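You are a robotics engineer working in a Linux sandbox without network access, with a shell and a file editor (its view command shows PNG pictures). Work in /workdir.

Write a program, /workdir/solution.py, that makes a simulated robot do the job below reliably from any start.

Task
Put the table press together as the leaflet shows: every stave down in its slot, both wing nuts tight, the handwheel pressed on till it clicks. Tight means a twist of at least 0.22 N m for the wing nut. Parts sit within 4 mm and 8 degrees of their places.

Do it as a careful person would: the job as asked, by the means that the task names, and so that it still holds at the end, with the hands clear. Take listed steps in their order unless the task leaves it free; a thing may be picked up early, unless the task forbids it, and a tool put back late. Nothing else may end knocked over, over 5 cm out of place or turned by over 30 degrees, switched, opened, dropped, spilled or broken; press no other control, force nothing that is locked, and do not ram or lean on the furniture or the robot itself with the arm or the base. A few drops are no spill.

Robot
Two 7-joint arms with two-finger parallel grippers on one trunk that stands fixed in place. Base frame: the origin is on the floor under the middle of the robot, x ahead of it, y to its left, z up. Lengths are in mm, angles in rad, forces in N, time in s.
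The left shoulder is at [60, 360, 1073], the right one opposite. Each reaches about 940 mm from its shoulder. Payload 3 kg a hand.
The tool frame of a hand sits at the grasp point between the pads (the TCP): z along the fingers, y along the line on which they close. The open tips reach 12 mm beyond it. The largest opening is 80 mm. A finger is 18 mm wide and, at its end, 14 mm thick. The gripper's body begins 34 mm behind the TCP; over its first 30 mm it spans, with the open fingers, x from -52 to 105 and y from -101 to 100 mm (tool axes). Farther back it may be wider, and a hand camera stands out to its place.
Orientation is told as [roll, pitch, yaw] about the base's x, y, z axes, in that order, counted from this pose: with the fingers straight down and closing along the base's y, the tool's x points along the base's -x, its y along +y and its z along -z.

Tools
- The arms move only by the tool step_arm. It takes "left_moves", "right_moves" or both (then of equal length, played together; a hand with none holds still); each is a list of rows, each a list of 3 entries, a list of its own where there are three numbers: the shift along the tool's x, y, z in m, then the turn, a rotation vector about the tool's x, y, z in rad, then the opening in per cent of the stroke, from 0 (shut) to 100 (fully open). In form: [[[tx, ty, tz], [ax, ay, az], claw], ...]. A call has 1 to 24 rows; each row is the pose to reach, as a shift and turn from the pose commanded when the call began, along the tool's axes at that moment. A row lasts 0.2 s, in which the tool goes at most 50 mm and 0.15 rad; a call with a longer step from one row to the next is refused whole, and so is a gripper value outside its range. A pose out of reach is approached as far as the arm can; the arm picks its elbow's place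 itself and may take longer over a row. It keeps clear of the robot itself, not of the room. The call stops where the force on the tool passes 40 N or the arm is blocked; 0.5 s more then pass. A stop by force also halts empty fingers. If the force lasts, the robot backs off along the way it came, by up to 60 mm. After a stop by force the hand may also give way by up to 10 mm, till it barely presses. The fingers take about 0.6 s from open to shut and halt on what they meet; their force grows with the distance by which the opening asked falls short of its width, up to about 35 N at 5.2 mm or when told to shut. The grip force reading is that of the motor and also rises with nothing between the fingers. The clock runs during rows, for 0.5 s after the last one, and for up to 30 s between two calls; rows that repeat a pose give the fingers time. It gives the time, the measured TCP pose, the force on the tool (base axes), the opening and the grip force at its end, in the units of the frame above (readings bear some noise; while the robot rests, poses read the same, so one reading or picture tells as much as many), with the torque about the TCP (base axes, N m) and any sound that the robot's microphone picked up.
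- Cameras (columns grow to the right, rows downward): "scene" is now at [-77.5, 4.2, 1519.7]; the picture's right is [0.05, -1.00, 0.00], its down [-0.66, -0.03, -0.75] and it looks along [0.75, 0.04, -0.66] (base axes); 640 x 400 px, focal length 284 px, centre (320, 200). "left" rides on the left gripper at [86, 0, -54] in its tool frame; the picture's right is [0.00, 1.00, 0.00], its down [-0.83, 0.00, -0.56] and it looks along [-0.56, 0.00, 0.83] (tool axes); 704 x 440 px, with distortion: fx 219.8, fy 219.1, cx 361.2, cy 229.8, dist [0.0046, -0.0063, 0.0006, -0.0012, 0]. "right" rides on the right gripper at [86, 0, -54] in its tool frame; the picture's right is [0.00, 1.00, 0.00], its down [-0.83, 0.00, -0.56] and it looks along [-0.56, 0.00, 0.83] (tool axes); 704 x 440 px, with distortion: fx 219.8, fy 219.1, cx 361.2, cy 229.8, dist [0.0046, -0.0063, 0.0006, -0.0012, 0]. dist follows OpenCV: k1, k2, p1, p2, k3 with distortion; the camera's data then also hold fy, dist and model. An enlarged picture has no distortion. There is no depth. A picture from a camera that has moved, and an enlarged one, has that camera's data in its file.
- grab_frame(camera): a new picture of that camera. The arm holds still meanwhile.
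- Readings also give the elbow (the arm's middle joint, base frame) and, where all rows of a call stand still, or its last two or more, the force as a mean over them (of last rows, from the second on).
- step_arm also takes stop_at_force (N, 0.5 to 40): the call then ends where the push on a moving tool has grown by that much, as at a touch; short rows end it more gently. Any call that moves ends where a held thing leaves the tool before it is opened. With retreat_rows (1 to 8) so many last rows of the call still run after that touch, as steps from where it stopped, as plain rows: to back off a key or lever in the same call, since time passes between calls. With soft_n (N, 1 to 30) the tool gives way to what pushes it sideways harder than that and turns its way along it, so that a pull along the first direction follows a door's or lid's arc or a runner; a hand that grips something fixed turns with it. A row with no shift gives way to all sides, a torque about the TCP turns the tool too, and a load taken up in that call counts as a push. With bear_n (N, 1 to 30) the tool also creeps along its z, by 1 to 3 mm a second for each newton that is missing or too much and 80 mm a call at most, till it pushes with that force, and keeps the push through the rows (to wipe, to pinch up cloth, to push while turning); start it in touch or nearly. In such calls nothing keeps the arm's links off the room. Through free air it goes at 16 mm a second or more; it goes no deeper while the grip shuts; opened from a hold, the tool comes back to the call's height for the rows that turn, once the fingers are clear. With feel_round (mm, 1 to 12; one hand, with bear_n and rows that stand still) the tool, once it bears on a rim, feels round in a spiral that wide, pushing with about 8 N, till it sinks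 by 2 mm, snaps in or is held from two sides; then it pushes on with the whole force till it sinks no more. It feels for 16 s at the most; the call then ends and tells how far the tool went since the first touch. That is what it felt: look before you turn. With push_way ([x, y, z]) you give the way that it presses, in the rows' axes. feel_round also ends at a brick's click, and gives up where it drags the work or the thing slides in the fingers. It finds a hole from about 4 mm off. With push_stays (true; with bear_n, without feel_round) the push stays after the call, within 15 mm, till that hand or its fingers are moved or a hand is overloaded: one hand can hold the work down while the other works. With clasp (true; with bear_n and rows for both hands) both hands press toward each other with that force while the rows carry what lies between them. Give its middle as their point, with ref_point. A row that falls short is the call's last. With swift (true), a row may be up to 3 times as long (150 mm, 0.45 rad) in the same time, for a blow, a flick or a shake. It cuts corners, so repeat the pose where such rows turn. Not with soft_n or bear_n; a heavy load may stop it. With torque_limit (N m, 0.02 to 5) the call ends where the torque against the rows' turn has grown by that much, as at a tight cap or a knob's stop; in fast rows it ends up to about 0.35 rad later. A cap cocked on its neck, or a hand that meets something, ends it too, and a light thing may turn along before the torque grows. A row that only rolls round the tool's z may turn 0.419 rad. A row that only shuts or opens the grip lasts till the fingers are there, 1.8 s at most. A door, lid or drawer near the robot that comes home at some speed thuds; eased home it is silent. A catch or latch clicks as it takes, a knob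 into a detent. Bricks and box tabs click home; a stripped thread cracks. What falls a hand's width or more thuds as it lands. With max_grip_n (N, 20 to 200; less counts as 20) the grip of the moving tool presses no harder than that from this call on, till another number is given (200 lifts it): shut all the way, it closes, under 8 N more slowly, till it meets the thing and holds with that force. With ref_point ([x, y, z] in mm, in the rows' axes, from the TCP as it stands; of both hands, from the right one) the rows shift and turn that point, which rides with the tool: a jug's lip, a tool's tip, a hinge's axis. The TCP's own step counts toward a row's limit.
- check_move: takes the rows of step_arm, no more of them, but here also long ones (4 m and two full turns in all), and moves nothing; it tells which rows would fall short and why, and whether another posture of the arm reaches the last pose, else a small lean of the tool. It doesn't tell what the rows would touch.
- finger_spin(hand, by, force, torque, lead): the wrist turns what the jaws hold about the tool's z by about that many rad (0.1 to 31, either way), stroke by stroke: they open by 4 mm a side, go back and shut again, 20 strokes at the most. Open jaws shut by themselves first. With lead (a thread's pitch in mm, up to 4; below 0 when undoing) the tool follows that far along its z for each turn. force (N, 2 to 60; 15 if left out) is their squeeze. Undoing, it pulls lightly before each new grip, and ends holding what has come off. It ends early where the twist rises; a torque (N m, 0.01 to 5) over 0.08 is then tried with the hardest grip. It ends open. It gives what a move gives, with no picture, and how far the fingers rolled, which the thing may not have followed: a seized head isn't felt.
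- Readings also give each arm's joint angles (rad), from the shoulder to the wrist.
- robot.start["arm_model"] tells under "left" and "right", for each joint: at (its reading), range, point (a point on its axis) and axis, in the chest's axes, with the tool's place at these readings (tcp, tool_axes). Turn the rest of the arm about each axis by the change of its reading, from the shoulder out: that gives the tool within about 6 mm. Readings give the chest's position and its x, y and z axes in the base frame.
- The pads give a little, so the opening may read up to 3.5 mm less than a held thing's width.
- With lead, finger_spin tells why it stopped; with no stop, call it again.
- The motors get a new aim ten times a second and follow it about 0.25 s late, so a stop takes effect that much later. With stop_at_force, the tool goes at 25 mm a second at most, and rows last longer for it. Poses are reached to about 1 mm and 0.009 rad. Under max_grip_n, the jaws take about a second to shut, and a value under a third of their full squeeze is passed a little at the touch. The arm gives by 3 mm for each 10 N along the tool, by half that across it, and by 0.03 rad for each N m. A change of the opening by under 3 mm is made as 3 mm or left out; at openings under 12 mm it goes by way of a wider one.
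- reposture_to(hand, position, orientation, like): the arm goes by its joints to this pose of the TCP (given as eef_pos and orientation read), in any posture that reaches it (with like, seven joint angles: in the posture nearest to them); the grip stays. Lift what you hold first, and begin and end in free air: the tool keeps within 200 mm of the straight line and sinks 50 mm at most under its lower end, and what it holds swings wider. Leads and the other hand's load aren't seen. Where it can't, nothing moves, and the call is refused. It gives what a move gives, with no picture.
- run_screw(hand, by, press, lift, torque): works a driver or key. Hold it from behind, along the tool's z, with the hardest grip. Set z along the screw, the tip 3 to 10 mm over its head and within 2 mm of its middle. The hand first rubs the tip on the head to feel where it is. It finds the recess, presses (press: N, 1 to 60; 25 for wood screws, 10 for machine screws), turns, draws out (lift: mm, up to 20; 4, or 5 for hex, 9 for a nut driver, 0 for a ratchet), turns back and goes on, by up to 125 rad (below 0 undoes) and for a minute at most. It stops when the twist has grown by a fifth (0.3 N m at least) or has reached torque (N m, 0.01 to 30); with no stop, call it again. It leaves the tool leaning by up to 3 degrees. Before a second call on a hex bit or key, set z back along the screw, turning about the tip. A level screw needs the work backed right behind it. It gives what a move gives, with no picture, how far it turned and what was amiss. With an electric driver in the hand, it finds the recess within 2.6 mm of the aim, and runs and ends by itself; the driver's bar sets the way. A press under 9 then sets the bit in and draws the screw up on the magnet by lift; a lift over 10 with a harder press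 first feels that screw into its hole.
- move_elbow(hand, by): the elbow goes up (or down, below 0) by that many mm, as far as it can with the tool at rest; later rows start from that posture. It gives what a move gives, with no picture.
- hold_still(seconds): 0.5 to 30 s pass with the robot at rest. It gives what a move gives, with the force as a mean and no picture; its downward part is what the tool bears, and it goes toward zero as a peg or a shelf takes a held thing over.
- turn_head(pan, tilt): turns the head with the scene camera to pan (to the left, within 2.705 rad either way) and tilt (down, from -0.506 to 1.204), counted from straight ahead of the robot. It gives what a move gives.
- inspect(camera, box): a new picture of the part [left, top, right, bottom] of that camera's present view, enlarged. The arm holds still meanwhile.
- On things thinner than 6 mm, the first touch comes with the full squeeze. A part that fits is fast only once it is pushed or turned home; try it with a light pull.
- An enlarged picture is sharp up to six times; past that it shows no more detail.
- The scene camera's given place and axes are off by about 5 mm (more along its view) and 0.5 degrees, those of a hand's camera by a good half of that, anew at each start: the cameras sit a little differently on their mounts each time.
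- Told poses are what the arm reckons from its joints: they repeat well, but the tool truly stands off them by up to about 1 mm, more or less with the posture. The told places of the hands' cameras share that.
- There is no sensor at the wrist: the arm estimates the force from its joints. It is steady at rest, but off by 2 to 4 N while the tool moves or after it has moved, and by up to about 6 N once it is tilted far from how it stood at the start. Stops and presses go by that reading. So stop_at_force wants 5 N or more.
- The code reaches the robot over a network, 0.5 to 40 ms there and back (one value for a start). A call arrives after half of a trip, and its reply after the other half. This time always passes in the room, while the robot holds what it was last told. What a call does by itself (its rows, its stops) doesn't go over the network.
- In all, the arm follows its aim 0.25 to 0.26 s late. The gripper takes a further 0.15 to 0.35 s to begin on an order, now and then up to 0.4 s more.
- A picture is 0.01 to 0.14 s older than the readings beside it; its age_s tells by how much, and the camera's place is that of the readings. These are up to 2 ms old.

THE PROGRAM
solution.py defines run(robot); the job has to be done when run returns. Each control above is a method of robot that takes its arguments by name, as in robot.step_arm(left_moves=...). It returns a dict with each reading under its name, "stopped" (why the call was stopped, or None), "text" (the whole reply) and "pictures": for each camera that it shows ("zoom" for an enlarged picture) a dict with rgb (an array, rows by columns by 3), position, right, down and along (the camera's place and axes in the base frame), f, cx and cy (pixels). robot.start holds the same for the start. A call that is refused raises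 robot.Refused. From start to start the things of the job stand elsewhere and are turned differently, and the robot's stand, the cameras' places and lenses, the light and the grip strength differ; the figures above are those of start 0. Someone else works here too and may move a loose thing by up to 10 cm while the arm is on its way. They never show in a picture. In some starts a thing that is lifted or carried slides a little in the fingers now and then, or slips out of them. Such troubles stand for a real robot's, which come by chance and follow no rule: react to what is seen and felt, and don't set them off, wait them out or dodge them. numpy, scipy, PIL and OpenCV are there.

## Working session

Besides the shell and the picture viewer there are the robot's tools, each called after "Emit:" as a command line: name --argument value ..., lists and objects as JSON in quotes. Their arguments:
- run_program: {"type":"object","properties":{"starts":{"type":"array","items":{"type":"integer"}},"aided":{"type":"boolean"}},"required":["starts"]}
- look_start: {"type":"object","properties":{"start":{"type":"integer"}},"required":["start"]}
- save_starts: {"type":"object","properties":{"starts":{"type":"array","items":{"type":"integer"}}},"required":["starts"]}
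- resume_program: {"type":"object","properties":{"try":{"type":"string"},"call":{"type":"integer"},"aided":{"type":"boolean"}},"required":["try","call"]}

Start 0 reads:
clock: 0.0
left_eef_pos: [515.2, 387.8, 1183.7]
left_orientation: [0.0, 0.0, 0.0]
left_wrist_force: [0.0, 0.0, 0.0]
left_torque: [0.0, 0.0, 0.0]
left_gripper_width: 80.0
left_grip_force: 0.0
left_joint angles: [-0.012, -0.332, -0.042, 2.133, -0.014, 1.339, -0.049]
left_elbow: [35.1, 363.0, 1398.9]
right_eef_pos: [406.7, -55.3, 1098.3]
right_orientation: [0.0, 0.0, 0.0]
right_wrist_force: [0.0, 0.0, 0.0]
right_torque: [0.0, 0.0, 0.0]
right_gripper_width: 80.0
right_grip_force: 0.1
right_joint angles: [0.562, -0.283, 0.147, 2.304, 0.045, 1.119, 0.684]
right_elbow: [44.8, -355.1, 1399.0]
chest position: [0.0, 0.1, 1073.1]
chest axes: [[1.0, 0.0, 0.0], [0.0, 1.0, 0.0], [0.0, 0.0, 1.0]]
head pan, tilt: [0.049, 0.724]
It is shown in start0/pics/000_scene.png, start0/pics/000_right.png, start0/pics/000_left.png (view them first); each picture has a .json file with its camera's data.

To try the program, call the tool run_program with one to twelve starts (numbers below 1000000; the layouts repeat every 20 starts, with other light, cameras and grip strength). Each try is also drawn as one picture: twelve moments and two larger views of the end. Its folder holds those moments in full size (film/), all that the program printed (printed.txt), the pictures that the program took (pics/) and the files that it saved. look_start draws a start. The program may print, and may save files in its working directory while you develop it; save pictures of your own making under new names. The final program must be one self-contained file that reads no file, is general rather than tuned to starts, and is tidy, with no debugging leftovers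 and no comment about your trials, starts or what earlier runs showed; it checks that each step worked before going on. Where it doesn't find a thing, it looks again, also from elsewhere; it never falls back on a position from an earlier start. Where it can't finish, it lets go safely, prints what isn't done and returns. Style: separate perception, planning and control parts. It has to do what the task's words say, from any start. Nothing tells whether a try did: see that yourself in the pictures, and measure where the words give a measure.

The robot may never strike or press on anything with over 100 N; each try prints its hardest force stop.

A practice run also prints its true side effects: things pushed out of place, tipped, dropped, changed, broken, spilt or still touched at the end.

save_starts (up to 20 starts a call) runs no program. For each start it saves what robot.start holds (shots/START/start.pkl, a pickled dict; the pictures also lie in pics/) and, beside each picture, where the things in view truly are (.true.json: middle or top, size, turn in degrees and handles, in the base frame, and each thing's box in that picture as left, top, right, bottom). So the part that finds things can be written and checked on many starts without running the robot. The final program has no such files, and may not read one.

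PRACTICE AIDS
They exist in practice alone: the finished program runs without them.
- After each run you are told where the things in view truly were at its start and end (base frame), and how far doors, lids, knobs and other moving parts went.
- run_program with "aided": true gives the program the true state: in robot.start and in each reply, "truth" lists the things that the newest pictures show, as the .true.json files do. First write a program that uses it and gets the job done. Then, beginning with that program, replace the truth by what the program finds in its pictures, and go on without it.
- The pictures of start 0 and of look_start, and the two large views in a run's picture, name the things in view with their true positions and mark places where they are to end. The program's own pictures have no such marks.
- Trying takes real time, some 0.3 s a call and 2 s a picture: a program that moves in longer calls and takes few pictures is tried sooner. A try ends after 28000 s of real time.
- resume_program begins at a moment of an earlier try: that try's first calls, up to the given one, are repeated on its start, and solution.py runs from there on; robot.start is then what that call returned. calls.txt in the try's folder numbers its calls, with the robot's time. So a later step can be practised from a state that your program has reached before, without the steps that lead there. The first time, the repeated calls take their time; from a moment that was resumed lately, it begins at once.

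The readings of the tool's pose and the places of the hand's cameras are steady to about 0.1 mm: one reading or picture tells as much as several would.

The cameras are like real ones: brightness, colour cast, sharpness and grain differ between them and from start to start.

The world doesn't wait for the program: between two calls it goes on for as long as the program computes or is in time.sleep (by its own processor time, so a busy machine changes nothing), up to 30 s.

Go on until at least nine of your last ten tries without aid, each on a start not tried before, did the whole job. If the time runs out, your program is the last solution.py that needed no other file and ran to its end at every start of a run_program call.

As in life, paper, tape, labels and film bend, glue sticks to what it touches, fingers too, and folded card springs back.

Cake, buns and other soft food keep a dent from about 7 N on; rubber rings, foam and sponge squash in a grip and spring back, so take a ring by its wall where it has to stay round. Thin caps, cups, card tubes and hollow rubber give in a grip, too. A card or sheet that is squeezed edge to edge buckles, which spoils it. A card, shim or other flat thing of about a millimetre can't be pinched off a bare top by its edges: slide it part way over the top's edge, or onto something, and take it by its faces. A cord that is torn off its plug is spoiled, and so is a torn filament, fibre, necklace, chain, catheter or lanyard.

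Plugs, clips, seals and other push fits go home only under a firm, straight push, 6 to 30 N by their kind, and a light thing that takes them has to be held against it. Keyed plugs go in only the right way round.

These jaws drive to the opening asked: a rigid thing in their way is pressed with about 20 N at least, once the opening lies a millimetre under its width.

```bash
cd /workdir; ls -laR . | head -50; for f in start0/pics/*.json; do echo $f; cat $f; echo; done; nproc; free -g; python3 -V
```

```text
.:
total 16
drwxr-xr-x  4 agent agent 4096 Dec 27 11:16 .
drwxr-xr-x 22 root  root  4096 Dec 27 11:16 ..
drwxr-xr-x  2 agent agent 4096 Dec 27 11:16 pics
drwxr-xr-x  3 agent agent 4096 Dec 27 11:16 start0

./pics:
total 8
drwxr-xr-x 2 agent agent 4096 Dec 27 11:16 .
drwxr-xr-x 4 agent agent 4096 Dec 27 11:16 ..

./start0:
total 12
drwxr-xr-x 3 agent agent 4096 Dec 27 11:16 .
drwxr-xr-x 4 agent agent 4096 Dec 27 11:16 ..
drwxr-xr-x 2 agent agent 4096 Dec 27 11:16 pics

./start0/pics:
total 1184
drwxr-xr-x 2 agent agent   4096 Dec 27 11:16 .
drwxr-xr-x 3 agent agent   4096 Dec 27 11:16 ..
-rw-r--r-- 1 agent agent    272 Jan  1  1970 000_left.json
-rw-r--r-- 1 agent agent 376358 Jan  1  1970 000_left.png
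-rw-r--r-- 1 agent agent    271 Jan  1  1970 000_right.json
-rw-r--r-- 1 agent agent 450771 Jan  1  1970 000_right.png
-rw-r--r-- 1 agent agent    193 Jan  1  1970 000_scene.json
-rw-r--r-- 1 agent agent 358642 Jan  1  1970 000_scene.png
start0/pics/000_left.json
{"position": [429.2, 388.3, 1238.3], "right": [-0.0013, 1.0, 0.0009], "down": [0.8266, 0.0006, 0.5628], "along": [0.5628, 0.0014, -0.8266], "f": 219.8, "cx": 361.2, "cy": 229.8, "fy": 219.1, "dist": [0.0046, -0.0063, 0.0006, -0.0012, 0], "model": "radial", "age_s": 0.025}
start0/pics/000_right.json
{"position": [319.9, -55.5, 1153.7], "right": [-0.0011, 1.0, 0.0011], "down": [0.8268, 0.0003, 0.5625], "along": [0.5625, 0.0014, -0.8268], "f": 219.8, "cx": 361.2, "cy": 229.8, "fy": 219.1, "dist": [0.0046, -0.0063, 0.0006, -0.0012, 0], "model": "radial", "age_s": 0.04}
start0/pics/000_scene.json
{"position": [-77.5, 4.2, 1519.7], "right": [0.0481, -0.9988, 0.0], "down": [-0.6619, -0.0318, -0.7489], "along": [0.7481, 0.036, -0.6627], "f": 284.3, "cx": 320.0, "cy": 200.0, "age_s": 0.031}
2
               total        used        free      shared  buff/cache   available
Mem:               3           0           3           0           0           3
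Swap:              0           0           0
Python 3.13.15
```

View /workdir/start0/pics/000_scene.png

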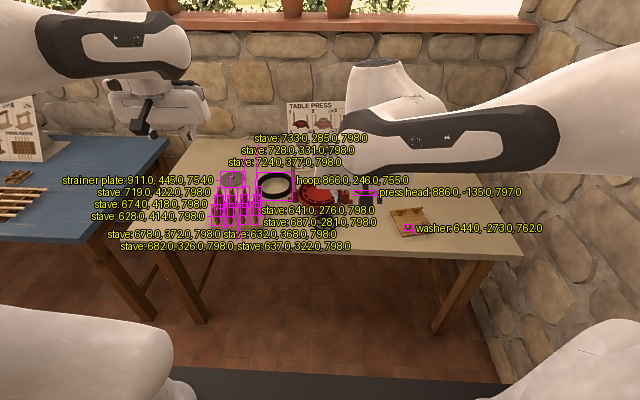

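View /workdir/start0/pics/000_right.png

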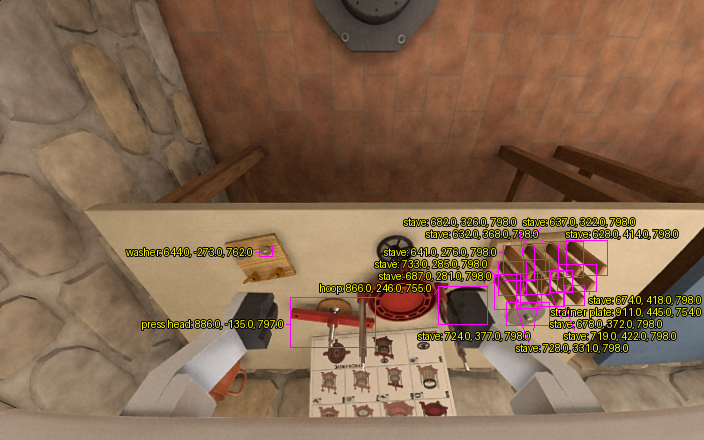

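View /workdir/start0/pics/000_left.png

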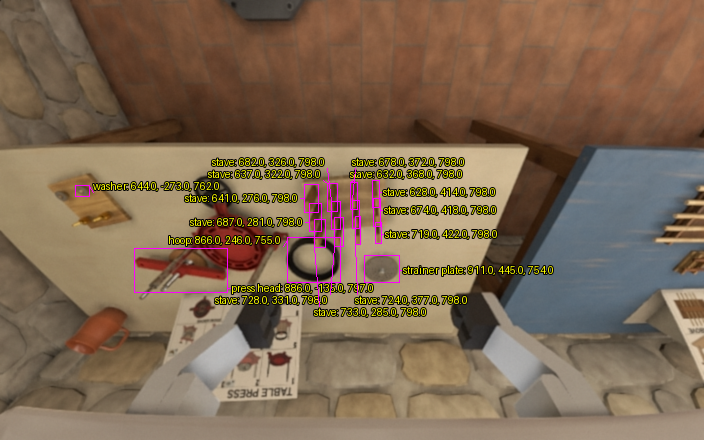

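Emit:
save_starts --starts '[0,1,2,3,4,5,6,7,8,9,10,11,12,13,14,15,16,17,18,19]'

```text
shots/0: start.pkl, pics/000_scene.true.json, pics/000_right.true.json, pics/000_left.true.json
shots/1: start.pkl, pics/000_scene.true.json, pics/000_right.true.json, pics/000_left.true.json
shots/2: start.pkl, pics/000_scene.true.json, pics/000_right.true.json, pics/000_left.true.json
shots/3: start.pkl, pics/000_scene.true.json, pics/000_right.true.json, pics/000_left.true.json
shots/4: start.pkl, pics/000_scene.true.json, pics/000_right.true.json, pics/000_left.true.json
shots/5: start.pkl, pics/000_scene.true.json, pics/000_right.true.json, pics/000_left.true.json
shots/6: start.pkl, pics/000_scene.true.json, pics/000_right.true.json, pics/000_left.true.json
shots/7: start.pkl, pics/000_scene.true.json, pics/000_right.true.json, pics/000_left.true.json
shots/8: start.pkl, pics/000_scene.true.json, pics/000_right.true.json, pics/000_left.true.json
shots/9: start.pkl, pics/000_scene.true.json, pics/000_right.true.json, pics/000_left.true.json
shots/10: start.pkl, pics/000_scene.true.json, pics/000_right.true.json, pics/000_left.true.json
shots/11: start.pkl, pics/000_scene.true.json, pics/000_right.true.json, pics/000_left.true.json
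shots/12: start.pkl, pics/000_scene.true.json, pics/000_right.true.json, pics/000_left.true.json
shots/13: start.pkl, pics/000_scene.true.json, pics/000_right.true.json, pics/000_left.true.json
shots/14: start.pkl, pics/000_scene.true.json, pics/000_right.true.json, pics/000_left.true.json
shots/15: start.pkl, pics/000_scene.true.json, pics/000_right.true.json, pics/000_left.true.json
shots/16: start.pkl, pics/000_scene.true.json, pics/000_right.true.json, pics/000_left.true.json
shots/17: start.pkl, pics/000_scene.true.json, pics/000_right.true.json, pics/000_left.true.json
shots/18: start.pkl, pics/000_scene.true.json, pics/000_right.true.json, pics/000_left.true.json
shots/19: start.pkl, pics/000_scene.true.json, pics/000_right.true.json, pics/000_left.true.json
```

Emit:
look_start --start 1

```text
clock: 0.0
left_eef_pos: [386.3, 339.6, 1089.6]
left_orientation: [-0.002, 0.0, 0.002]
left_wrist_force: [0.0, 0.0, 0.0]
left_torque: [0.0, 0.0, 0.0]
left_gripper_width: 80.0
left_grip_force: 0.1
left_joint angles: [0.049, -0.726, 0.012, 2.681, 0.01, 1.185, 0.056]
left_elbow: [-87.9, 366.0, 1364.0]
right_eef_pos: [520.2, -90.6, 1173.5]
right_orientation: [0.0, 0.0, 0.0]
right_wrist_force: [0.0, 0.0, 0.0]
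right_torque: [0.0, 0.0, 0.0]
right_gripper_width: 80.0
right_grip_force: 0.1
right_joint angles: [0.429, -0.094, 0.096, 1.915, 0.009, 1.321, 0.522]
right_elbow: [104.0, -330.9, 1395.0]
chest position: [-0.2, 0.1, 1073.1]
chest axes: [[1.0, 0.0, 0.0], [0.0, 1.0, 0.0], [0.0, 0.0, 1.0]]
head pan, tilt: [0.066, 0.723]
pictures: runs/002_start1/pics/000_scene.png, runs/002_start1/pics/000_right.png, runs/002_start1/pics/000_left.png
```

```bash
cd /workdir; ls shots/0 shots/0/pics; cat shots/0/pics/*.true.json; python3 -c "
import pickle
d=pickle.load(open('shots/0/start.pkl','rb'))
for k,v in d.items():
    if k=='pictures':
        for c,p in v.items(): print(c,{a:(b.shape if a=='rgb' else b) for a,b in p.items()})
    else: print(k,v)
"; pip list 2>/dev/null
```

```text
shots/0:
pics
start.pkl

shots/0/pics:
000_left.json
000_left.png
000_left.true.json
000_right.json
000_right.png
000_right.true.json
000_scene.json
000_scene.png
000_scene.true.json
{"time_s": 0.0, "things": [{"name": "strainer plate", "centre": [911.0, 445.0, 754.0], "size": [106.0, 106.0, 28.0], "yaw": 148.0, "tilt": 0, "foot_top_z": [740.0, 768.0], "box": [364, 255, 399, 282]}, {"name": "hoop", "centre": [866.0, 246.0, 755.0], "size": [150.0, 150.0, 31.0], "yaw": 92.0, "tilt": 0, "foot_top_z": [740.0, 771.0], "box": [287, 237, 340, 282]}, {"name": "press head", "centre": [886.0, -135.0, 797.0], "size": [236.0, 104.0, 114.0], "yaw": -103.0, "tilt": 0, "foot_top_z": [740.0, 854.0], "box": [134, 248, 227, 292]}, {"name": "stave", "centre": [628.0, 414.0, 798.0], "size": [9.0, 25.0, 100.0], "yaw": -85.0, "tilt": 0, "foot_top_z": [748.0, 848.0], "box": [372, 180, 379, 207]}, {"name": "stave", "centre": [632.0, 368.0, 798.0], "size": [9.0, 25.0, 100.0], "yaw": -85.0, "tilt": 0, "foot_top_z": [748.0, 848.0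], "box": [350, 182, 357, 209]}, {"name": "stave", "centre": [637.0, 322.0, 798.0], "size": [9.0, 25.0, 100.0], "yaw": -85.0, "tilt": 0, "foot_top_z": [748.0, 848.0], "box": [327, 183, 337, 211]}, {"name": "stave", "centre": [641.0, 276.0, 798.0], "size": [9.0, 25.0, 100.0], "yaw": -85.0, "tilt": 0, "foot_top_z": [748.0, 848.0], "box": [304, 184, 318, 212]}, {"name": "stave", "centre": [674.0, 418.0, 798.0], "size": [9.0, 25.0, 100.0], "yaw": -85.0, "tilt": 0, "foot_top_z": [748.0, 848.0], "box": [373, 198, 380, 226]}, {"name": "stave", "centre": [678.0, 372.0, 798.0], "size": [9.0, 25.0, 100.0], "yaw": -85.0, "tilt": 0, "foot_top_z": [748.0, 848.0], "box": [352, 200, 359, 228]}, {"name": "stave", "centre": [682.0, 326.0, 798.0], "size": [9.0, 25.0, 100.0], "yaw": -85.0, "tilt": 0, "foot_top_z": [748.0, 848.0], "box": [331, 201, 340, 229]}, {"name": "stave", "centre": [687.0, 281.0, 798.0], "size": [9.0, 25.0, 100.0], "yaw": -85.0, "tilt": 0, "foot_top_z": [748.0, 848.0], "box": [309, 203, 321, 231]}, {"name": "stave", "centre": [719.0, 422.0, 798.0], "size": [9.0, 25.0, 100.0], "yaw": -85.0, "tilt": 0, "foot_top_z": [748.0, 848.0], "box": [375, 222, 381, 243]}, {"name": "stave", "centre": [724.0, 377.0, 798.0], "size": [9.0, 25.0, 100.0], "yaw": -85.0, "tilt": 0, "foot_top_z": [748.0, 848.0], "box": [355, 216, 360, 244]}, {"name": "stave", "centre": [728.0, 331.0, 798.0], "size": [9.0, 25.0, 100.0], "yaw": -85.0, "tilt": 0, "foot_top_z": [748.0, 848.0], "box": [334, 217, 343, 246]}, {"name": "stave", "centre": [733.0, 285.0, 798.0], "size": [9.0, 25.0, 100.0], "yaw": -85.0, "tilt": 0, "foot_top_z": [748.0, 848.0], "box": [314, 219, 325, 247]}, {"name": "washer", "centre": [644.0, -273.0, 762.0], "size": [26.0, 26.0, 4.0], "yaw": -77.0, "tilt": 0, "foot_top_z": [760.0, 764.0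], "box": [75, 185, 89, 196]}]}{"time_s": 0.0, "things": [{"name": "strainer plate", "centre": [911.0, 445.0, 754.0], "size": [106.0, 106.0, 28.0], "yaw": 148.0, "tilt": 0, "foot_top_z": [740.0, 768.0], "box": [506, 302, 549, 325]}, {"name": "hoop", "centre": [866.0, 246.0, 755.0], "size": [150.0, 150.0, 31.0], "yaw": 92.0, "tilt": 0, "foot_top_z": [740.0, 771.0], "box": [438, 286, 487, 324]}, {"name": "press head", "centre": [886.0, -135.0, 797.0], "size": [236.0, 104.0, 114.0], "yaw": -103.0, "tilt": 0, "foot_top_z": [740.0, 854.0], "box": [290, 297, 375, 347]}, {"name": "stave", "centre": [628.0, 414.0, 798.0], "size": [9.0, 25.0, 100.0], "yaw": -85.0, "tilt": 0, "foot_top_z": [748.0, 848.0], "box": [566, 240, 607, 275]}, {"name": "stave", "centre": [632.0, 368.0, 798.0], "size": [9.0, 25.0, 100.0], "yaw": -85.0, "tilt": 0, "foot_top_z": [748.0, 848.0], "box": [545, 241, 583, 277]}, {"name": "stave", "centre": [637.0, 322.0, 798.0], "size": [9.0, 25.0, 100.0], "yaw": -85.0, "tilt": 0, "foot_top_z": [748.0, 848.0], "box": [523, 243, 558, 279]}, {"name": "stave", "centre": [641.0, 276.0, 798.0], "size": [9.0, 25.0, 100.0], "yaw": -85.0, "tilt": 0, "foot_top_z": [748.0, 848.0], "box": [503, 245, 534, 280]}, {"name": "stave", "centre": [674.0, 418.0, 798.0], "size": [9.0, 25.0, 100.0], "yaw": -85.0, "tilt": 0, "foot_top_z": [748.0, 848.0], "box": [557, 264, 596, 291]}, {"name": "stave", "centre": [678.0, 372.0, 798.0], "size": [9.0, 25.0, 100.0], "yaw": -85.0, "tilt": 0, "foot_top_z": [748.0, 848.0], "box": [550, 270, 572, 292]}, {"name": "stave", "centre": [682.0, 326.0, 798.0], "size": [9.0, 25.0, 100.0], "yaw": -85.0, "tilt": 0, "foot_top_z": [748.0, 848.0], "box": [523, 259, 549, 294]}, {"name": "stave", "centre": [687.0, 281.0, 798.0], "size": [9.0, 25.0, 100.0], "yaw":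 -85.0, "tilt": 0, "foot_top_z": [748.0, 848.0], "box": [498, 261, 526, 295]}, {"name": "stave", "centre": [719.0, 422.0, 798.0], "size": [9.0, 25.0, 100.0], "yaw": -85.0, "tilt": 0, "foot_top_z": [748.0, 848.0], "box": [564, 285, 584, 305]}, {"name": "stave", "centre": [724.0, 377.0, 798.0], "size": [9.0, 25.0, 100.0], "yaw": -85.0, "tilt": 0, "foot_top_z": [748.0, 848.0], "box": [537, 271, 563, 306]}, {"name": "stave", "centre": [728.0, 331.0, 798.0], "size": [9.0, 25.0, 100.0], "yaw": -85.0, "tilt": 0, "foot_top_z": [748.0, 848.0], "box": [516, 273, 541, 308]}, {"name": "stave", "centre": [733.0, 285.0, 798.0], "size": [9.0, 25.0, 100.0], "yaw": -85.0, "tilt": 0, "foot_top_z": [748.0, 848.0], "box": [494, 274, 520, 309]}, {"name": "washer", "centre": [644.0, -273.0, 762.0], "size": [26.0, 26.0, 4.0], "yaw": -77.0, "tilt": 0, "foot_top_z": [760.0, 764.0], "box": [259, 245, 272, 256]}]}{"time_s": 0.0, "things": [{"name": "strainer plate", "centre": [911.0, 445.0, 754.0], "size": [106.0, 106.0, 28.0], "yaw": 148.0, "tilt": 0, "foot_top_z": [740.0, 768.0], "box": [220, 171, 245, 187]}, {"name": "hoop", "centre": [866.0, 246.0, 755.0], "size": [150.0, 150.0, 31.0], "yaw": 92.0, "tilt": 0, "foot_top_z": [740.0, 771.0], "box": [257, 172, 292, 200]}, {"name": "press head", "centre": [886.0, -135.0, 797.0], "size": [236.0, 104.0, 114.0], "yaw": -103.0, "tilt": 0, "foot_top_z": [740.0, 854.0], "box": [354, 190, 375, 195]}, {"name": "stave", "centre": [628.0, 414.0, 798.0], "size": [9.0, 25.0, 100.0], "yaw": -85.0, "tilt": 0, "foot_top_z": [748.0, 848.0], "box": [211, 204, 220, 225]}, {"name": "stave", "centre": [632.0, 368.0, 798.0], "size": [9.0, 25.0, 100.0], "yaw": -85.0, "tilt": 0, "foot_top_z": [748.0, 848.0], "box": [224, 203, 233, 225]}, {"name": "stave", "centre": [637.0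, 322.0, 798.0], "size": [9.0, 25.0, 100.0], "yaw": -85.0, "tilt": 0, "foot_top_z": [748.0, 848.0], "box": [238, 203, 246, 224]}, {"name": "stave", "centre": [641.0, 276.0, 798.0], "size": [9.0, 25.0, 100.0], "yaw": -85.0, "tilt": 0, "foot_top_z": [748.0, 848.0], "box": [251, 202, 258, 224]}, {"name": "stave", "centre": [674.0, 418.0, 798.0], "size": [9.0, 25.0, 100.0], "yaw": -85.0, "tilt": 0, "foot_top_z": [748.0, 848.0], "box": [214, 195, 223, 216]}, {"name": "stave", "centre": [678.0, 372.0, 798.0], "size": [9.0, 25.0, 100.0], "yaw": -85.0, "tilt": 0, "foot_top_z": [748.0, 848.0], "box": [227, 195, 235, 216]}, {"name": "stave", "centre": [682.0, 326.0, 798.0], "size": [9.0, 25.0, 100.0], "yaw": -85.0, "tilt": 0, "foot_top_z": [748.0, 848.0], "box": [240, 194, 247, 215]}, {"name": "stave", "centre": [687.0, 281.0, 798.0], "size": [9.0, 25.0, 100.0], "yaw": -85.0, "tilt": 0, "foot_top_z": [748.0, 848.0], "box": [253, 194, 260, 215]}, {"name": "stave", "centre": [719.0, 422.0, 798.0], "size": [9.0, 25.0, 100.0], "yaw": -85.0, "tilt": 0, "foot_top_z": [748.0, 848.0], "box": [217, 187, 225, 208]}, {"name": "stave", "centre": [724.0, 377.0, 798.0], "size": [9.0, 25.0, 100.0], "yaw": -85.0, "tilt": 0, "foot_top_z": [748.0, 848.0], "box": [229, 187, 237, 207]}, {"name": "stave", "centre": [728.0, 331.0, 798.0], "size": [9.0, 25.0, 100.0], "yaw": -85.0, "tilt": 0, "foot_top_z": [748.0, 848.0], "box": [242, 186, 249, 207]}, {"name": "stave", "centre": [733.0, 285.0, 798.0], "size": [9.0, 25.0, 100.0], "yaw": -85.0, "tilt": 0, "foot_top_z": [748.0, 848.0], "box": [255, 186, 261, 207]}, {"name": "washer", "centre": [644.0, -273.0, 762.0], "size": [26.0, 26.0, 4.0], "yaw": -77.0, "tilt": 0, "foot_top_z": [760.0, 764.0], "box": [404, 224, 412, 230]}]}stopped None
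text clock: 0.0
left_eef_pos: [515.2, 387.8, 1183.7]
left_orientation: [0.0, 0.0, 0.0]
left_wrist_force: [0.0, 0.0, 0.0]
left_torque: [0.0, 0.0, 0.0]
left_gripper_width: 80.0
left_grip_force: 0.0
left_joint angles: [-0.012, -0.332, -0.042, 2.133, -0.014, 1.339, -0.049]
left_elbow: [35.1, 363.0, 1398.9]
right_eef_pos: [406.7, -55.3, 1098.3]
right_orientation: [0.0, 0.0, 0.0]
right_wrist_force: [0.0, 0.0, 0.0]
right_torque: [0.0, 0.0, 0.0]
right_gripper_width: 80.0
right_grip_force: 0.1
right_joint angles: [0.562, -0.283, 0.147, 2.304, 0.045, 1.119, 0.684]
right_elbow: [44.8, -355.1, 1399.0]
chest position: [0.0, 0.1, 1073.1]
chest axes: [[1.0, 0.0, 0.0], [0.0, 1.0, 0.0], [0.0, 0.0, 1.0]]
head pan, tilt: [0.049, 0.724]
clock 0.0
left_eef_pos [515.2, 387.8, 1183.7]
left_orientation [0.0, 0.0, 0.0]
left_wrist_force [0.0, 0.0, 0.0]
left_torque [0.0, 0.0, 0.0]
left_gripper_width 80.0
left_grip_force 0.0
left_joint angles [-0.012, -0.332, -0.042, 2.133, -0.014, 1.339, -0.049]
left_elbow [35.1, 363.0, 1398.9]
right_eef_pos [406.7, -55.3, 1098.3]
right_orientation [0.0, 0.0, 0.0]
right_wrist_force [0.0, 0.0, 0.0]
right_torque [0.0, 0.0, 0.0]
right_gripper_width 80.0
right_grip_force 0.1
right_joint angles [0.562, -0.283, 0.147, 2.304, 0.045, 1.119, 0.684]
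right_elbow [44.8, -355.1, 1399.0]
chest position [0.0, 0.1, 1073.1]
chest axes [[1.0, 0.0, 0.0], [0.0, 1.0, 0.0], [0.0, 0.0, 1.0]]
head pan, tilt [0.049, 0.724]
scene {'position': array([ -77.5,    4.2, 1519.7]), 'right': array([ 0.0481, -0.9988,  0.    ]), 'down': array([-0.6619, -0.0318, -0.7489]), 'along': array([ 0.7481,  0.036 , -0.6627]), 'f': 284.3, 'cx': 320.0, 'cy': 200.0, 'age_s': 0.031, 'rgb': (400, 640, 3)}
right {'position': array([ 319.9,  -55.5, 1153.7]), 'right': array([-0.0011,  1.    ,  0.0011]), 'down': array([8.268e-01, 3.000e-04, 5.625e-01]), 'along': array([ 0.5625,  0.0014, -0.8268]), 'f': 219.8, 'cx': 361.2, 'cy': 229.8, 'fy': 219.1, 'dist': array([ 0.0046, -0.0063,  0.0006, -0.0012,  0.    ]), 'model': 'radial', 'age_s': 0.04, 'rgb': (440, 704, 3)}
left {'position': array([ 429.2,  388.3, 1238.3]), 'right': array([-1.3e-03,  1.0e+00,  9.0e-04]), 'down': array([8.266e-01, 6.000e-04, 5.628e-01]), 'along': array([ 0.5628,  0.0014, -0.8266]), 'f': 219.8, 'cx': 361.2, 'cy': 229.8, 'fy': 219.1, 'dist': array([ 0.0046, -0.0063,  0.0006, -0.0012,  0.    ]), 'model': 'radial', 'age_s': 0.025, 'rgb': (440, 704, 3)}
arm_model {'left': {'at': [-0.01169, -0.33091, -0.04276, 2.13349, -0.01431, 1.33867, -0.04835], 'range': [[-2.86234, 2.86234], [-1.72788, 1.72788], [-2.86234, 2.86234], [0.10472, 3.03687], [-2.86234, 2.86234], [-0.57596, 3.12414], [-3.64774, 2.07694]], 'point': [[60.0, 360.0, 0.0], [60.0, 360.0, 0.0], [-42.7, 358.8, 298.9], [35.2, 363.2, 325.6], [427.4, 383.6, 317.6], [427.4, 383.6, 317.6], [515.3, 387.9, 210.6]], 'axis': [[0.0, 0.0, -1.0], [-0.0117, 0.9999, 0.0], [0.3249, 0.0038, -0.9457], [-0.0521, 0.9985, -0.0139], [-0.9721, -0.0475, 0.2299], [-0.0488, 0.9988, 0.0], [-0.0001, 0.0, 1.0]], 'slides': [False, False, False, False, False, False, False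], 'tcp': [515.3, 387.9, 110.6], 'tool_axes': [[-1.0, -0.0004, -0.0001], [-0.0004, 1.0, 0.0], [0.0001, 0.0, -1.0]]}, 'right': {'at': [0.56252, -0.28239, 0.14731, 2.30366, 0.04573, 1.11788, 0.68382], 'range': [[-2.86234, 2.86234], [-1.72788, 1.72788], [-2.86234, 2.86234], [0.10472, 3.03687], [-2.86234, 2.86234], [-0.57596, 3.12414], [-3.64774, 2.07694]], 'point': [[60.0, -360.0, 0.0], [60.0, -360.0, 0.0], [-14.5, -407.0, 303.5], [45.3, -354.9, 326.2], [338.5, -111.0, 232.3], [338.5, -111.0, 232.3], [406.7, -55.4, 125.3]], 'axis': [[0.0, 0.0, 1.0], [-0.5334, 0.8459, 0.0], [-0.2357, -0.1486, 0.9604], [-0.6468, 0.7616, -0.0409], [0.6968, 0.5683, -0.4376], [-0.632, 0.775, 0.0002], [-0.0002, 0.0001, -1.0]], 'slides': [False, False, False, False, False, False, False], 'tcp': [406.6, -55.4, 25.3], 'tool_axes': [[-1.0, -0.0004, 0.0002], [-0.0004, 1.0, 0.0001], [-0.0002, 0.0001, -1.0]]}}
```

View /workdir/runs/002_start1/pics/000_scene.png

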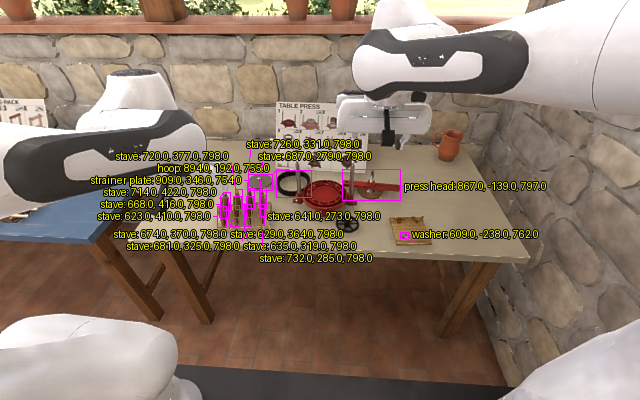

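View /workdir/shots/0/pics/000_right.png

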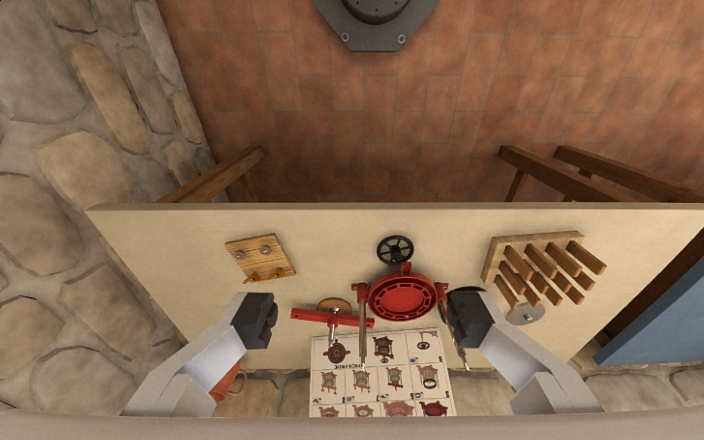

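```bash
cd /workdir; python3 -c "
import json,glob
for s in range(20):
    seen={}
    for f in glob.glob(f'shots/{s}/pics/*.true.json'):
        for t in json.load(open(f))['things']:
            seen[(t['name'],tuple(t['centre']))]=t
    print('---',s)
    st=[t for k,t in seen.items() if k[0]=='stave']
    import numpy as np
    c=np.array([t['centre'] for t in st])
    print('staves',len(st),c.mean(0).round(),c.min(0),c.max(0),st[0]['yaw'],st[0]['size'])
    for k,t in sorted(seen.items()):
        if k[0]!='stave': print(k[0],t['centre'],t['size'],t['yaw'],t['foot_top_z'],{a:b for a,b in t.items() if a not in ('name','centre','size','yaw','tilt','foot_top_z','box')})
"
python3 -c "
from PIL import Image
W=Image.new('RGB',(640*3,400*4))
for i in range(12):
    W.paste(Image.open(f'shots/{i}/pics/000_scene.png'),((i%3)*640,(i//3)*400))
W.save('/tmp/m.png')
"; python3 -c "import cv2, scipy, numpy; print(cv2.__version__, scipy.__version__, numpy.__version__)"; python3 -c "import matplotlib"; python3 -c "import torch"; which gcc g++
```

```text
--- 0
staves 12 [680. 349. 798.] [628. 276. 798.] [733. 422. 798.] -85.0 [9.0, 25.0, 100.0]
hoop [866.0, 246.0, 755.0] [150.0, 150.0, 31.0] 92.0 [740.0, 771.0] {}
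press head [886.0, -135.0, 797.0] [236.0, 104.0, 114.0] -103.0 [740.0, 854.0] {}
strainer plate [911.0, 445.0, 754.0] [106.0, 106.0, 28.0] 148.0 [740.0, 768.0] {}
washer [644.0, -273.0, 762.0] [26.0, 26.0, 4.0] -77.0 [760.0, 764.0] {}
--- 1
staves 12 [678. 348. 798.] [623. 273. 798.] [732. 422. 798.] -82.0 [9.0, 25.0, 100.0]
hoop [894.0, 192.0, 755.0] [150.0, 150.0, 31.0] 88.0 [740.0, 771.0] {}
press head [867.0, -139.0, 797.0] [236.0, 104.0, 114.0] 84.0 [740.0, 854.0] {}
strainer plate [909.0, 346.0, 754.0] [106.0, 106.0, 28.0] -3.0 [740.0, 768.0] {}
washer [609.0, -238.0, 762.0] [26.0, 26.0, 4.0] -85.0 [760.0, 764.0] {}
--- 2
staves 12 [646. 318. 798.] [599. 247. 798.] [694. 388. 798.] -92.0 [9.0, 25.0, 100.0]
hoop [893.0, 301.0, 755.0] [150.0, 150.0, 31.0] -143.0 [740.0, 771.0] {}
press head [846.0, -248.0, 797.0] [236.0, 104.0, 114.0] -93.0 [740.0, 854.0] {}
strainer plate [768.0, 515.0, 754.0] [106.0, 106.0, 28.0] 134.0 [740.0, 768.0] {}
washer [621.0, -192.0, 762.0] [26.0, 26.0, 4.0] -86.0 [760.0, 764.0] {}
--- 3
staves 12 [677. 228. 798.] [618. 151. 798.] [735. 305. 798.] -79.0 [9.0, 25.0, 100.0]
hoop [889.0, 295.0, 755.0] [150.0, 150.0, 31.0] 176.0 [740.0, 771.0] {}
press head [865.0, -224.0, 797.0] [236.0, 104.0, 114.0] 106.0 [740.0, 854.0] {}
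strainer plate [715.0, 432.0, 754.0] [106.0, 106.0, 28.0] 108.0 [740.0, 768.0] {}
washer [601.0, -359.0, 762.0] [26.0, 26.0, 4.0] -83.0 [760.0, 764.0] {}
--- 4
staves 12 [654. 412. 798.] [604. 340. 798.] [705. 484. 798.] -86.0 [9.0, 25.0, 100.0]
hoop [891.0, 282.0, 755.0] [150.0, 150.0, 31.0] -15.0 [740.0, 771.0] {}
press head [925.0, -336.0, 797.0] [236.0, 104.0, 114.0] -84.0 [740.0, 854.0] {}
strainer plate [896.0, 489.0, 754.0] [106.0, 106.0, 28.0] 119.0 [740.0, 768.0] {}
washer [717.0, -289.0, 762.0] [26.0, 26.0, 4.0] -70.0 [760.0, 764.0] {}
--- 5
staves 12 [717. 180. 798.] [654. 101. 798.] [780. 259. 798.] -106.0 [9.0, 25.0, 100.0]
hoop [923.0, 247.0, 755.0] [150.0, 150.0, 31.0] -99.0 [740.0, 771.0] {}
press head [930.0, -233.0, 797.0] [236.0, 104.0, 114.0] -68.0 [740.0, 854.0] {}
strainer plate [846.0, 456.0, 754.0] [106.0, 106.0, 28.0] 51.0 [740.0, 768.0] {}
washer [717.0, -226.0, 762.0] [26.0, 26.0, 4.0] -127.0 [760.0, 764.0] {}
--- 6
staves 12 [670.  60. 798.] [604. -20. 798.] [736. 141. 798.] -71.0 [9.0, 25.0, 100.0]
hoop [874.0, 55.0, 755.0] [150.0, 150.0, 31.0] 180.0 [740.0, 771.0] {}
press head [883.0, -358.0, 797.0] [236.0, 104.0, 114.0] 94.0 [740.0, 854.0] {}
strainer plate [919.0, 292.0, 754.0] [106.0, 106.0, 28.0] -11.0 [740.0, 768.0] {}
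washer [677.0, -417.0, 762.0] [26.0, 26.0, 4.0] -103.0 [760.0, 764.0] {}
--- 7
staves 12 [637. 271. 798.] [591. 202. 798.] [683. 340. 798.] -90.0 [9.0, 25.0, 100.0]
hoop [835.0, 299.0, 755.0] [150.0, 150.0, 31.0] 96.0 [740.0, 771.0] {}
press head [848.0, -152.0, 797.0] [236.0, 104.0, 114.0] -87.0 [740.0, 854.0] {}
strainer plate [798.0, 549.0, 754.0] [106.0, 106.0, 28.0] -1.0 [740.0, 768.0] {}
washer [640.0, -208.0, 762.0] [26.0, 26.0, 4.0] -82.0 [760.0, 764.0] {}
--- 8
staves 12 [653. 201. 798.] [601. 129. 798.] [704. 274. 798.] -95.0 [9.0, 25.0, 100.0]
hoop [884.0, 194.0, 755.0] [150.0, 150.0, 31.0] 82.0 [740.0, 771.0] {}
press head [955.0, -411.0, 797.0] [236.0, 104.0, 114.0] 123.0 [740.0, 854.0] {}
strainer plate [792.0, 395.0, 754.0] [106.0, 106.0, 28.0] 151.0 [740.0, 768.0] {}
washer [694.0, -382.0, 762.0] [26.0, 26.0, 4.0] -106.0 [760.0, 764.0] {}
--- 9
staves 12 [678. 244. 798.] [611. 163. 798.] [746. 325. 798.] -69.0 [9.0, 25.0, 100.0]
hoop [919.0, 365.0, 755.0] [150.0, 150.0, 31.0] 172.0 [740.0, 771.0] {}
press head [905.0, -369.0, 797.0] [236.0, 104.0, 114.0] 108.0 [740.0, 854.0] {}
strainer plate [712.0, 477.0, 754.0] [106.0, 106.0, 28.0] -178.0 [740.0, 768.0] {}
washer [664.0, -268.0, 762.0] [26.0, 26.0, 4.0] -119.0 [760.0, 764.0] {}
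--- 10
staves 12 [642. 317. 798.] [595. 247. 798.] [689. 387. 798.] -89.0 [9.0, 25.0, 100.0]
hoop [832.0, 285.0, 755.0] [150.0, 150.0, 31.0] 67.0 [740.0, 771.0] {}
press head [878.0, -238.0, 797.0] [236.0, 104.0, 114.0] -107.0 [740.0, 854.0] {}
strainer plate [672.0, 542.0, 754.0] [106.0, 106.0, 28.0] 178.0 [740.0, 768.0] {}
washer [659.0, -215.0, 762.0] [26.0, 26.0, 4.0] -106.0 [760.0, 764.0] {}
--- 11
staves 12 [684. 186. 798.] [611. 103. 798.] [758. 269. 798.] -61.0 [9.0, 25.0, 100.0]
hoop [894.0, 178.0, 755.0] [150.0, 150.0, 31.0] -89.0 [740.0, 771.0] {}
press head [876.0, -325.0, 797.0] [236.0, 104.0, 114.0] 75.0 [740.0, 854.0] {}
strainer plate [714.0, 440.0, 754.0] [106.0, 106.0, 28.0] -125.0 [740.0, 768.0] {}
washer [629.0, -420.0, 762.0] [26.0, 26.0, 4.0] -83.0 [760.0, 764.0] {}
--- 12
staves 12 [656. 229. 798.] [608. 159. 798.] [705. 300. 798.] -88.0 [9.0, 25.0, 100.0]
hoop [853.0, 217.0, 755.0] [150.0, 150.0, 31.0] -104.0 [740.0, 771.0] {}
press head [969.0, -344.0, 797.0] [236.0, 104.0, 114.0] 157.0 [740.0, 854.0] {}
strainer plate [789.0, 472.0, 754.0] [106.0, 106.0, 28.0] 13.0 [740.0, 768.0] {}
washer [672.0, -349.0, 762.0] [26.0, 26.0, 4.0] -121.0 [760.0, 764.0] {}
--- 13
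staves 12 [677. 198. 798.] [626. 125. 798.] [728. 270. 798.] -86.0 [9.0, 25.0, 100.0]
hoop [898.0, 83.0, 755.0] [150.0, 150.0, 31.0] -6.0 [740.0, 771.0] {}
press head [944.0, -423.0, 797.0] [236.0, 104.0, 114.0] 21.0 [740.0, 854.0] {}
strainer plate [771.0, 420.0, 754.0] [106.0, 106.0, 28.0] 23.0 [740.0, 768.0] {}
washer [657.0, -406.0, 762.0] [26.0, 26.0, 4.0] -76.0 [760.0, 764.0] {}
--- 14
staves 12 [656. 256. 798.] [607. 186. 798.] [705. 327. 798.] -88.0 [9.0, 25.0, 100.0]
hoop [861.0, 224.0, 755.0] [150.0, 150.0, 31.0] 89.0 [740.0, 771.0] {}
press head [889.0, -207.0, 797.0] [236.0, 104.0, 114.0] -75.0 [740.0, 854.0] {}
strainer plate [727.0, 444.0, 754.0] [106.0, 106.0, 28.0] 125.0 [740.0, 768.0] {}
washer [684.0, -289.0, 762.0] [26.0, 26.0, 4.0] -87.0 [760.0, 764.0] {}
--- 15
staves 12 [659. 321. 798.] [608. 249. 798.] [710. 393. 798.] -94.0 [9.0, 25.0, 100.0]
hoop [884.0, 303.0, 755.0] [150.0, 150.0, 31.0] -124.0 [740.0, 771.0] {}
press head [898.0, -148.0, 797.0] [236.0, 104.0, 114.0] -95.0 [740.0, 854.0] {}
strainer plate [688.0, 507.0, 754.0] [106.0, 106.0, 28.0] -101.0 [740.0, 768.0] {}
washer [641.0, -140.0, 762.0] [26.0, 26.0, 4.0] -75.0 [760.0, 764.0] {}
--- 16
staves 12 [644. 117. 798.] [596.  46. 798.] [693. 187. 798.] -88.0 [9.0, 25.0, 100.0]
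hoop [866.0, 71.0, 755.0] [150.0, 150.0, 31.0] -65.0 [740.0, 771.0] {}
press head [970.0, -444.0, 797.0] [236.0, 104.0, 114.0] -137.0 [740.0, 854.0] {}
strainer plate [869.0, 309.0, 754.0] [106.0, 106.0, 28.0] -79.0 [740.0, 768.0] {}
washer [692.0, -439.0, 762.0] [26.0, 26.0, 4.0] -63.0 [760.0, 764.0] {}
--- 17
staves 12 [657. 347. 798.] [596. 269. 798.] [718. 425. 798.] -77.0 [9.0, 25.0, 100.0]
hoop [915.0, 284.0, 755.0] [150.0, 150.0, 31.0] -94.0 [740.0, 771.0] {}
press head [899.0, -8.0, 797.0] [236.0, 104.0, 114.0] 93.0 [740.0, 854.0] {}
strainer plate [829.0, 489.0, 754.0] [106.0, 106.0, 28.0] -111.0 [740.0, 768.0] {}
washer [629.0, -313.0, 762.0] [26.0, 26.0, 4.0] -91.0 [760.0, 764.0] {}
--- 18
staves 12 [688. 168. 798.] [632.  93. 798.] [744. 243. 798.] -81.0 [9.0, 25.0, 100.0]
hoop [885.0, 118.0, 755.0] [150.0, 150.0, 31.0] 76.0 [740.0, 771.0] {}
press head [970.0, -453.0, 797.0] [236.0, 104.0, 114.0] -1.0 [740.0, 854.0] {}
strainer plate [784.0, 384.0, 754.0] [106.0, 106.0, 28.0] -87.0 [740.0, 768.0] {}
washer [711.0, -315.0, 762.0] [26.0, 26.0, 4.0] -119.0 [760.0, 764.0] {}
--- 19
staves 12 [656. 158. 798.] [597.  81. 798.] [716. 235. 798.] -102.0 [9.0, 25.0, 100.0]
hoop [842.0, 107.0, 755.0] [150.0, 150.0, 31.0] -95.0 [740.0, 771.0] {}
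press head [859.0, -337.0, 797.0] [236.0, 104.0, 114.0] 101.0 [740.0, 854.0] {}
strainer plate [844.0, 335.0, 754.0] [106.0, 106.0, 28.0] -179.0 [740.0, 768.0] {}
washer [635.0, -455.0, 762.0] [26.0, 26.0, 4.0] -60.0 [760.0, 764.0] {}
4.12.0 1.16.1 2.3.5Traceback (most recent call last):
  File "<string>", line 1, in <module>
    import matplotlib
ModuleNotFoundError: No module named 'matplotlib'
Traceback (most recent call last):
  File "<string>", line 1, in <module>
    import torch
ModuleNotFoundError: No module named 'torch'
which: no gcc in (/usr/local/sbin:/usr/local/bin:/usr/sbin:/usr/bin:/sbin:/bin)
which: no g++ in (/usr/local/sbin:/usr/local/bin:/usr/sbin:/usr/bin:/sbin:/bin)
```

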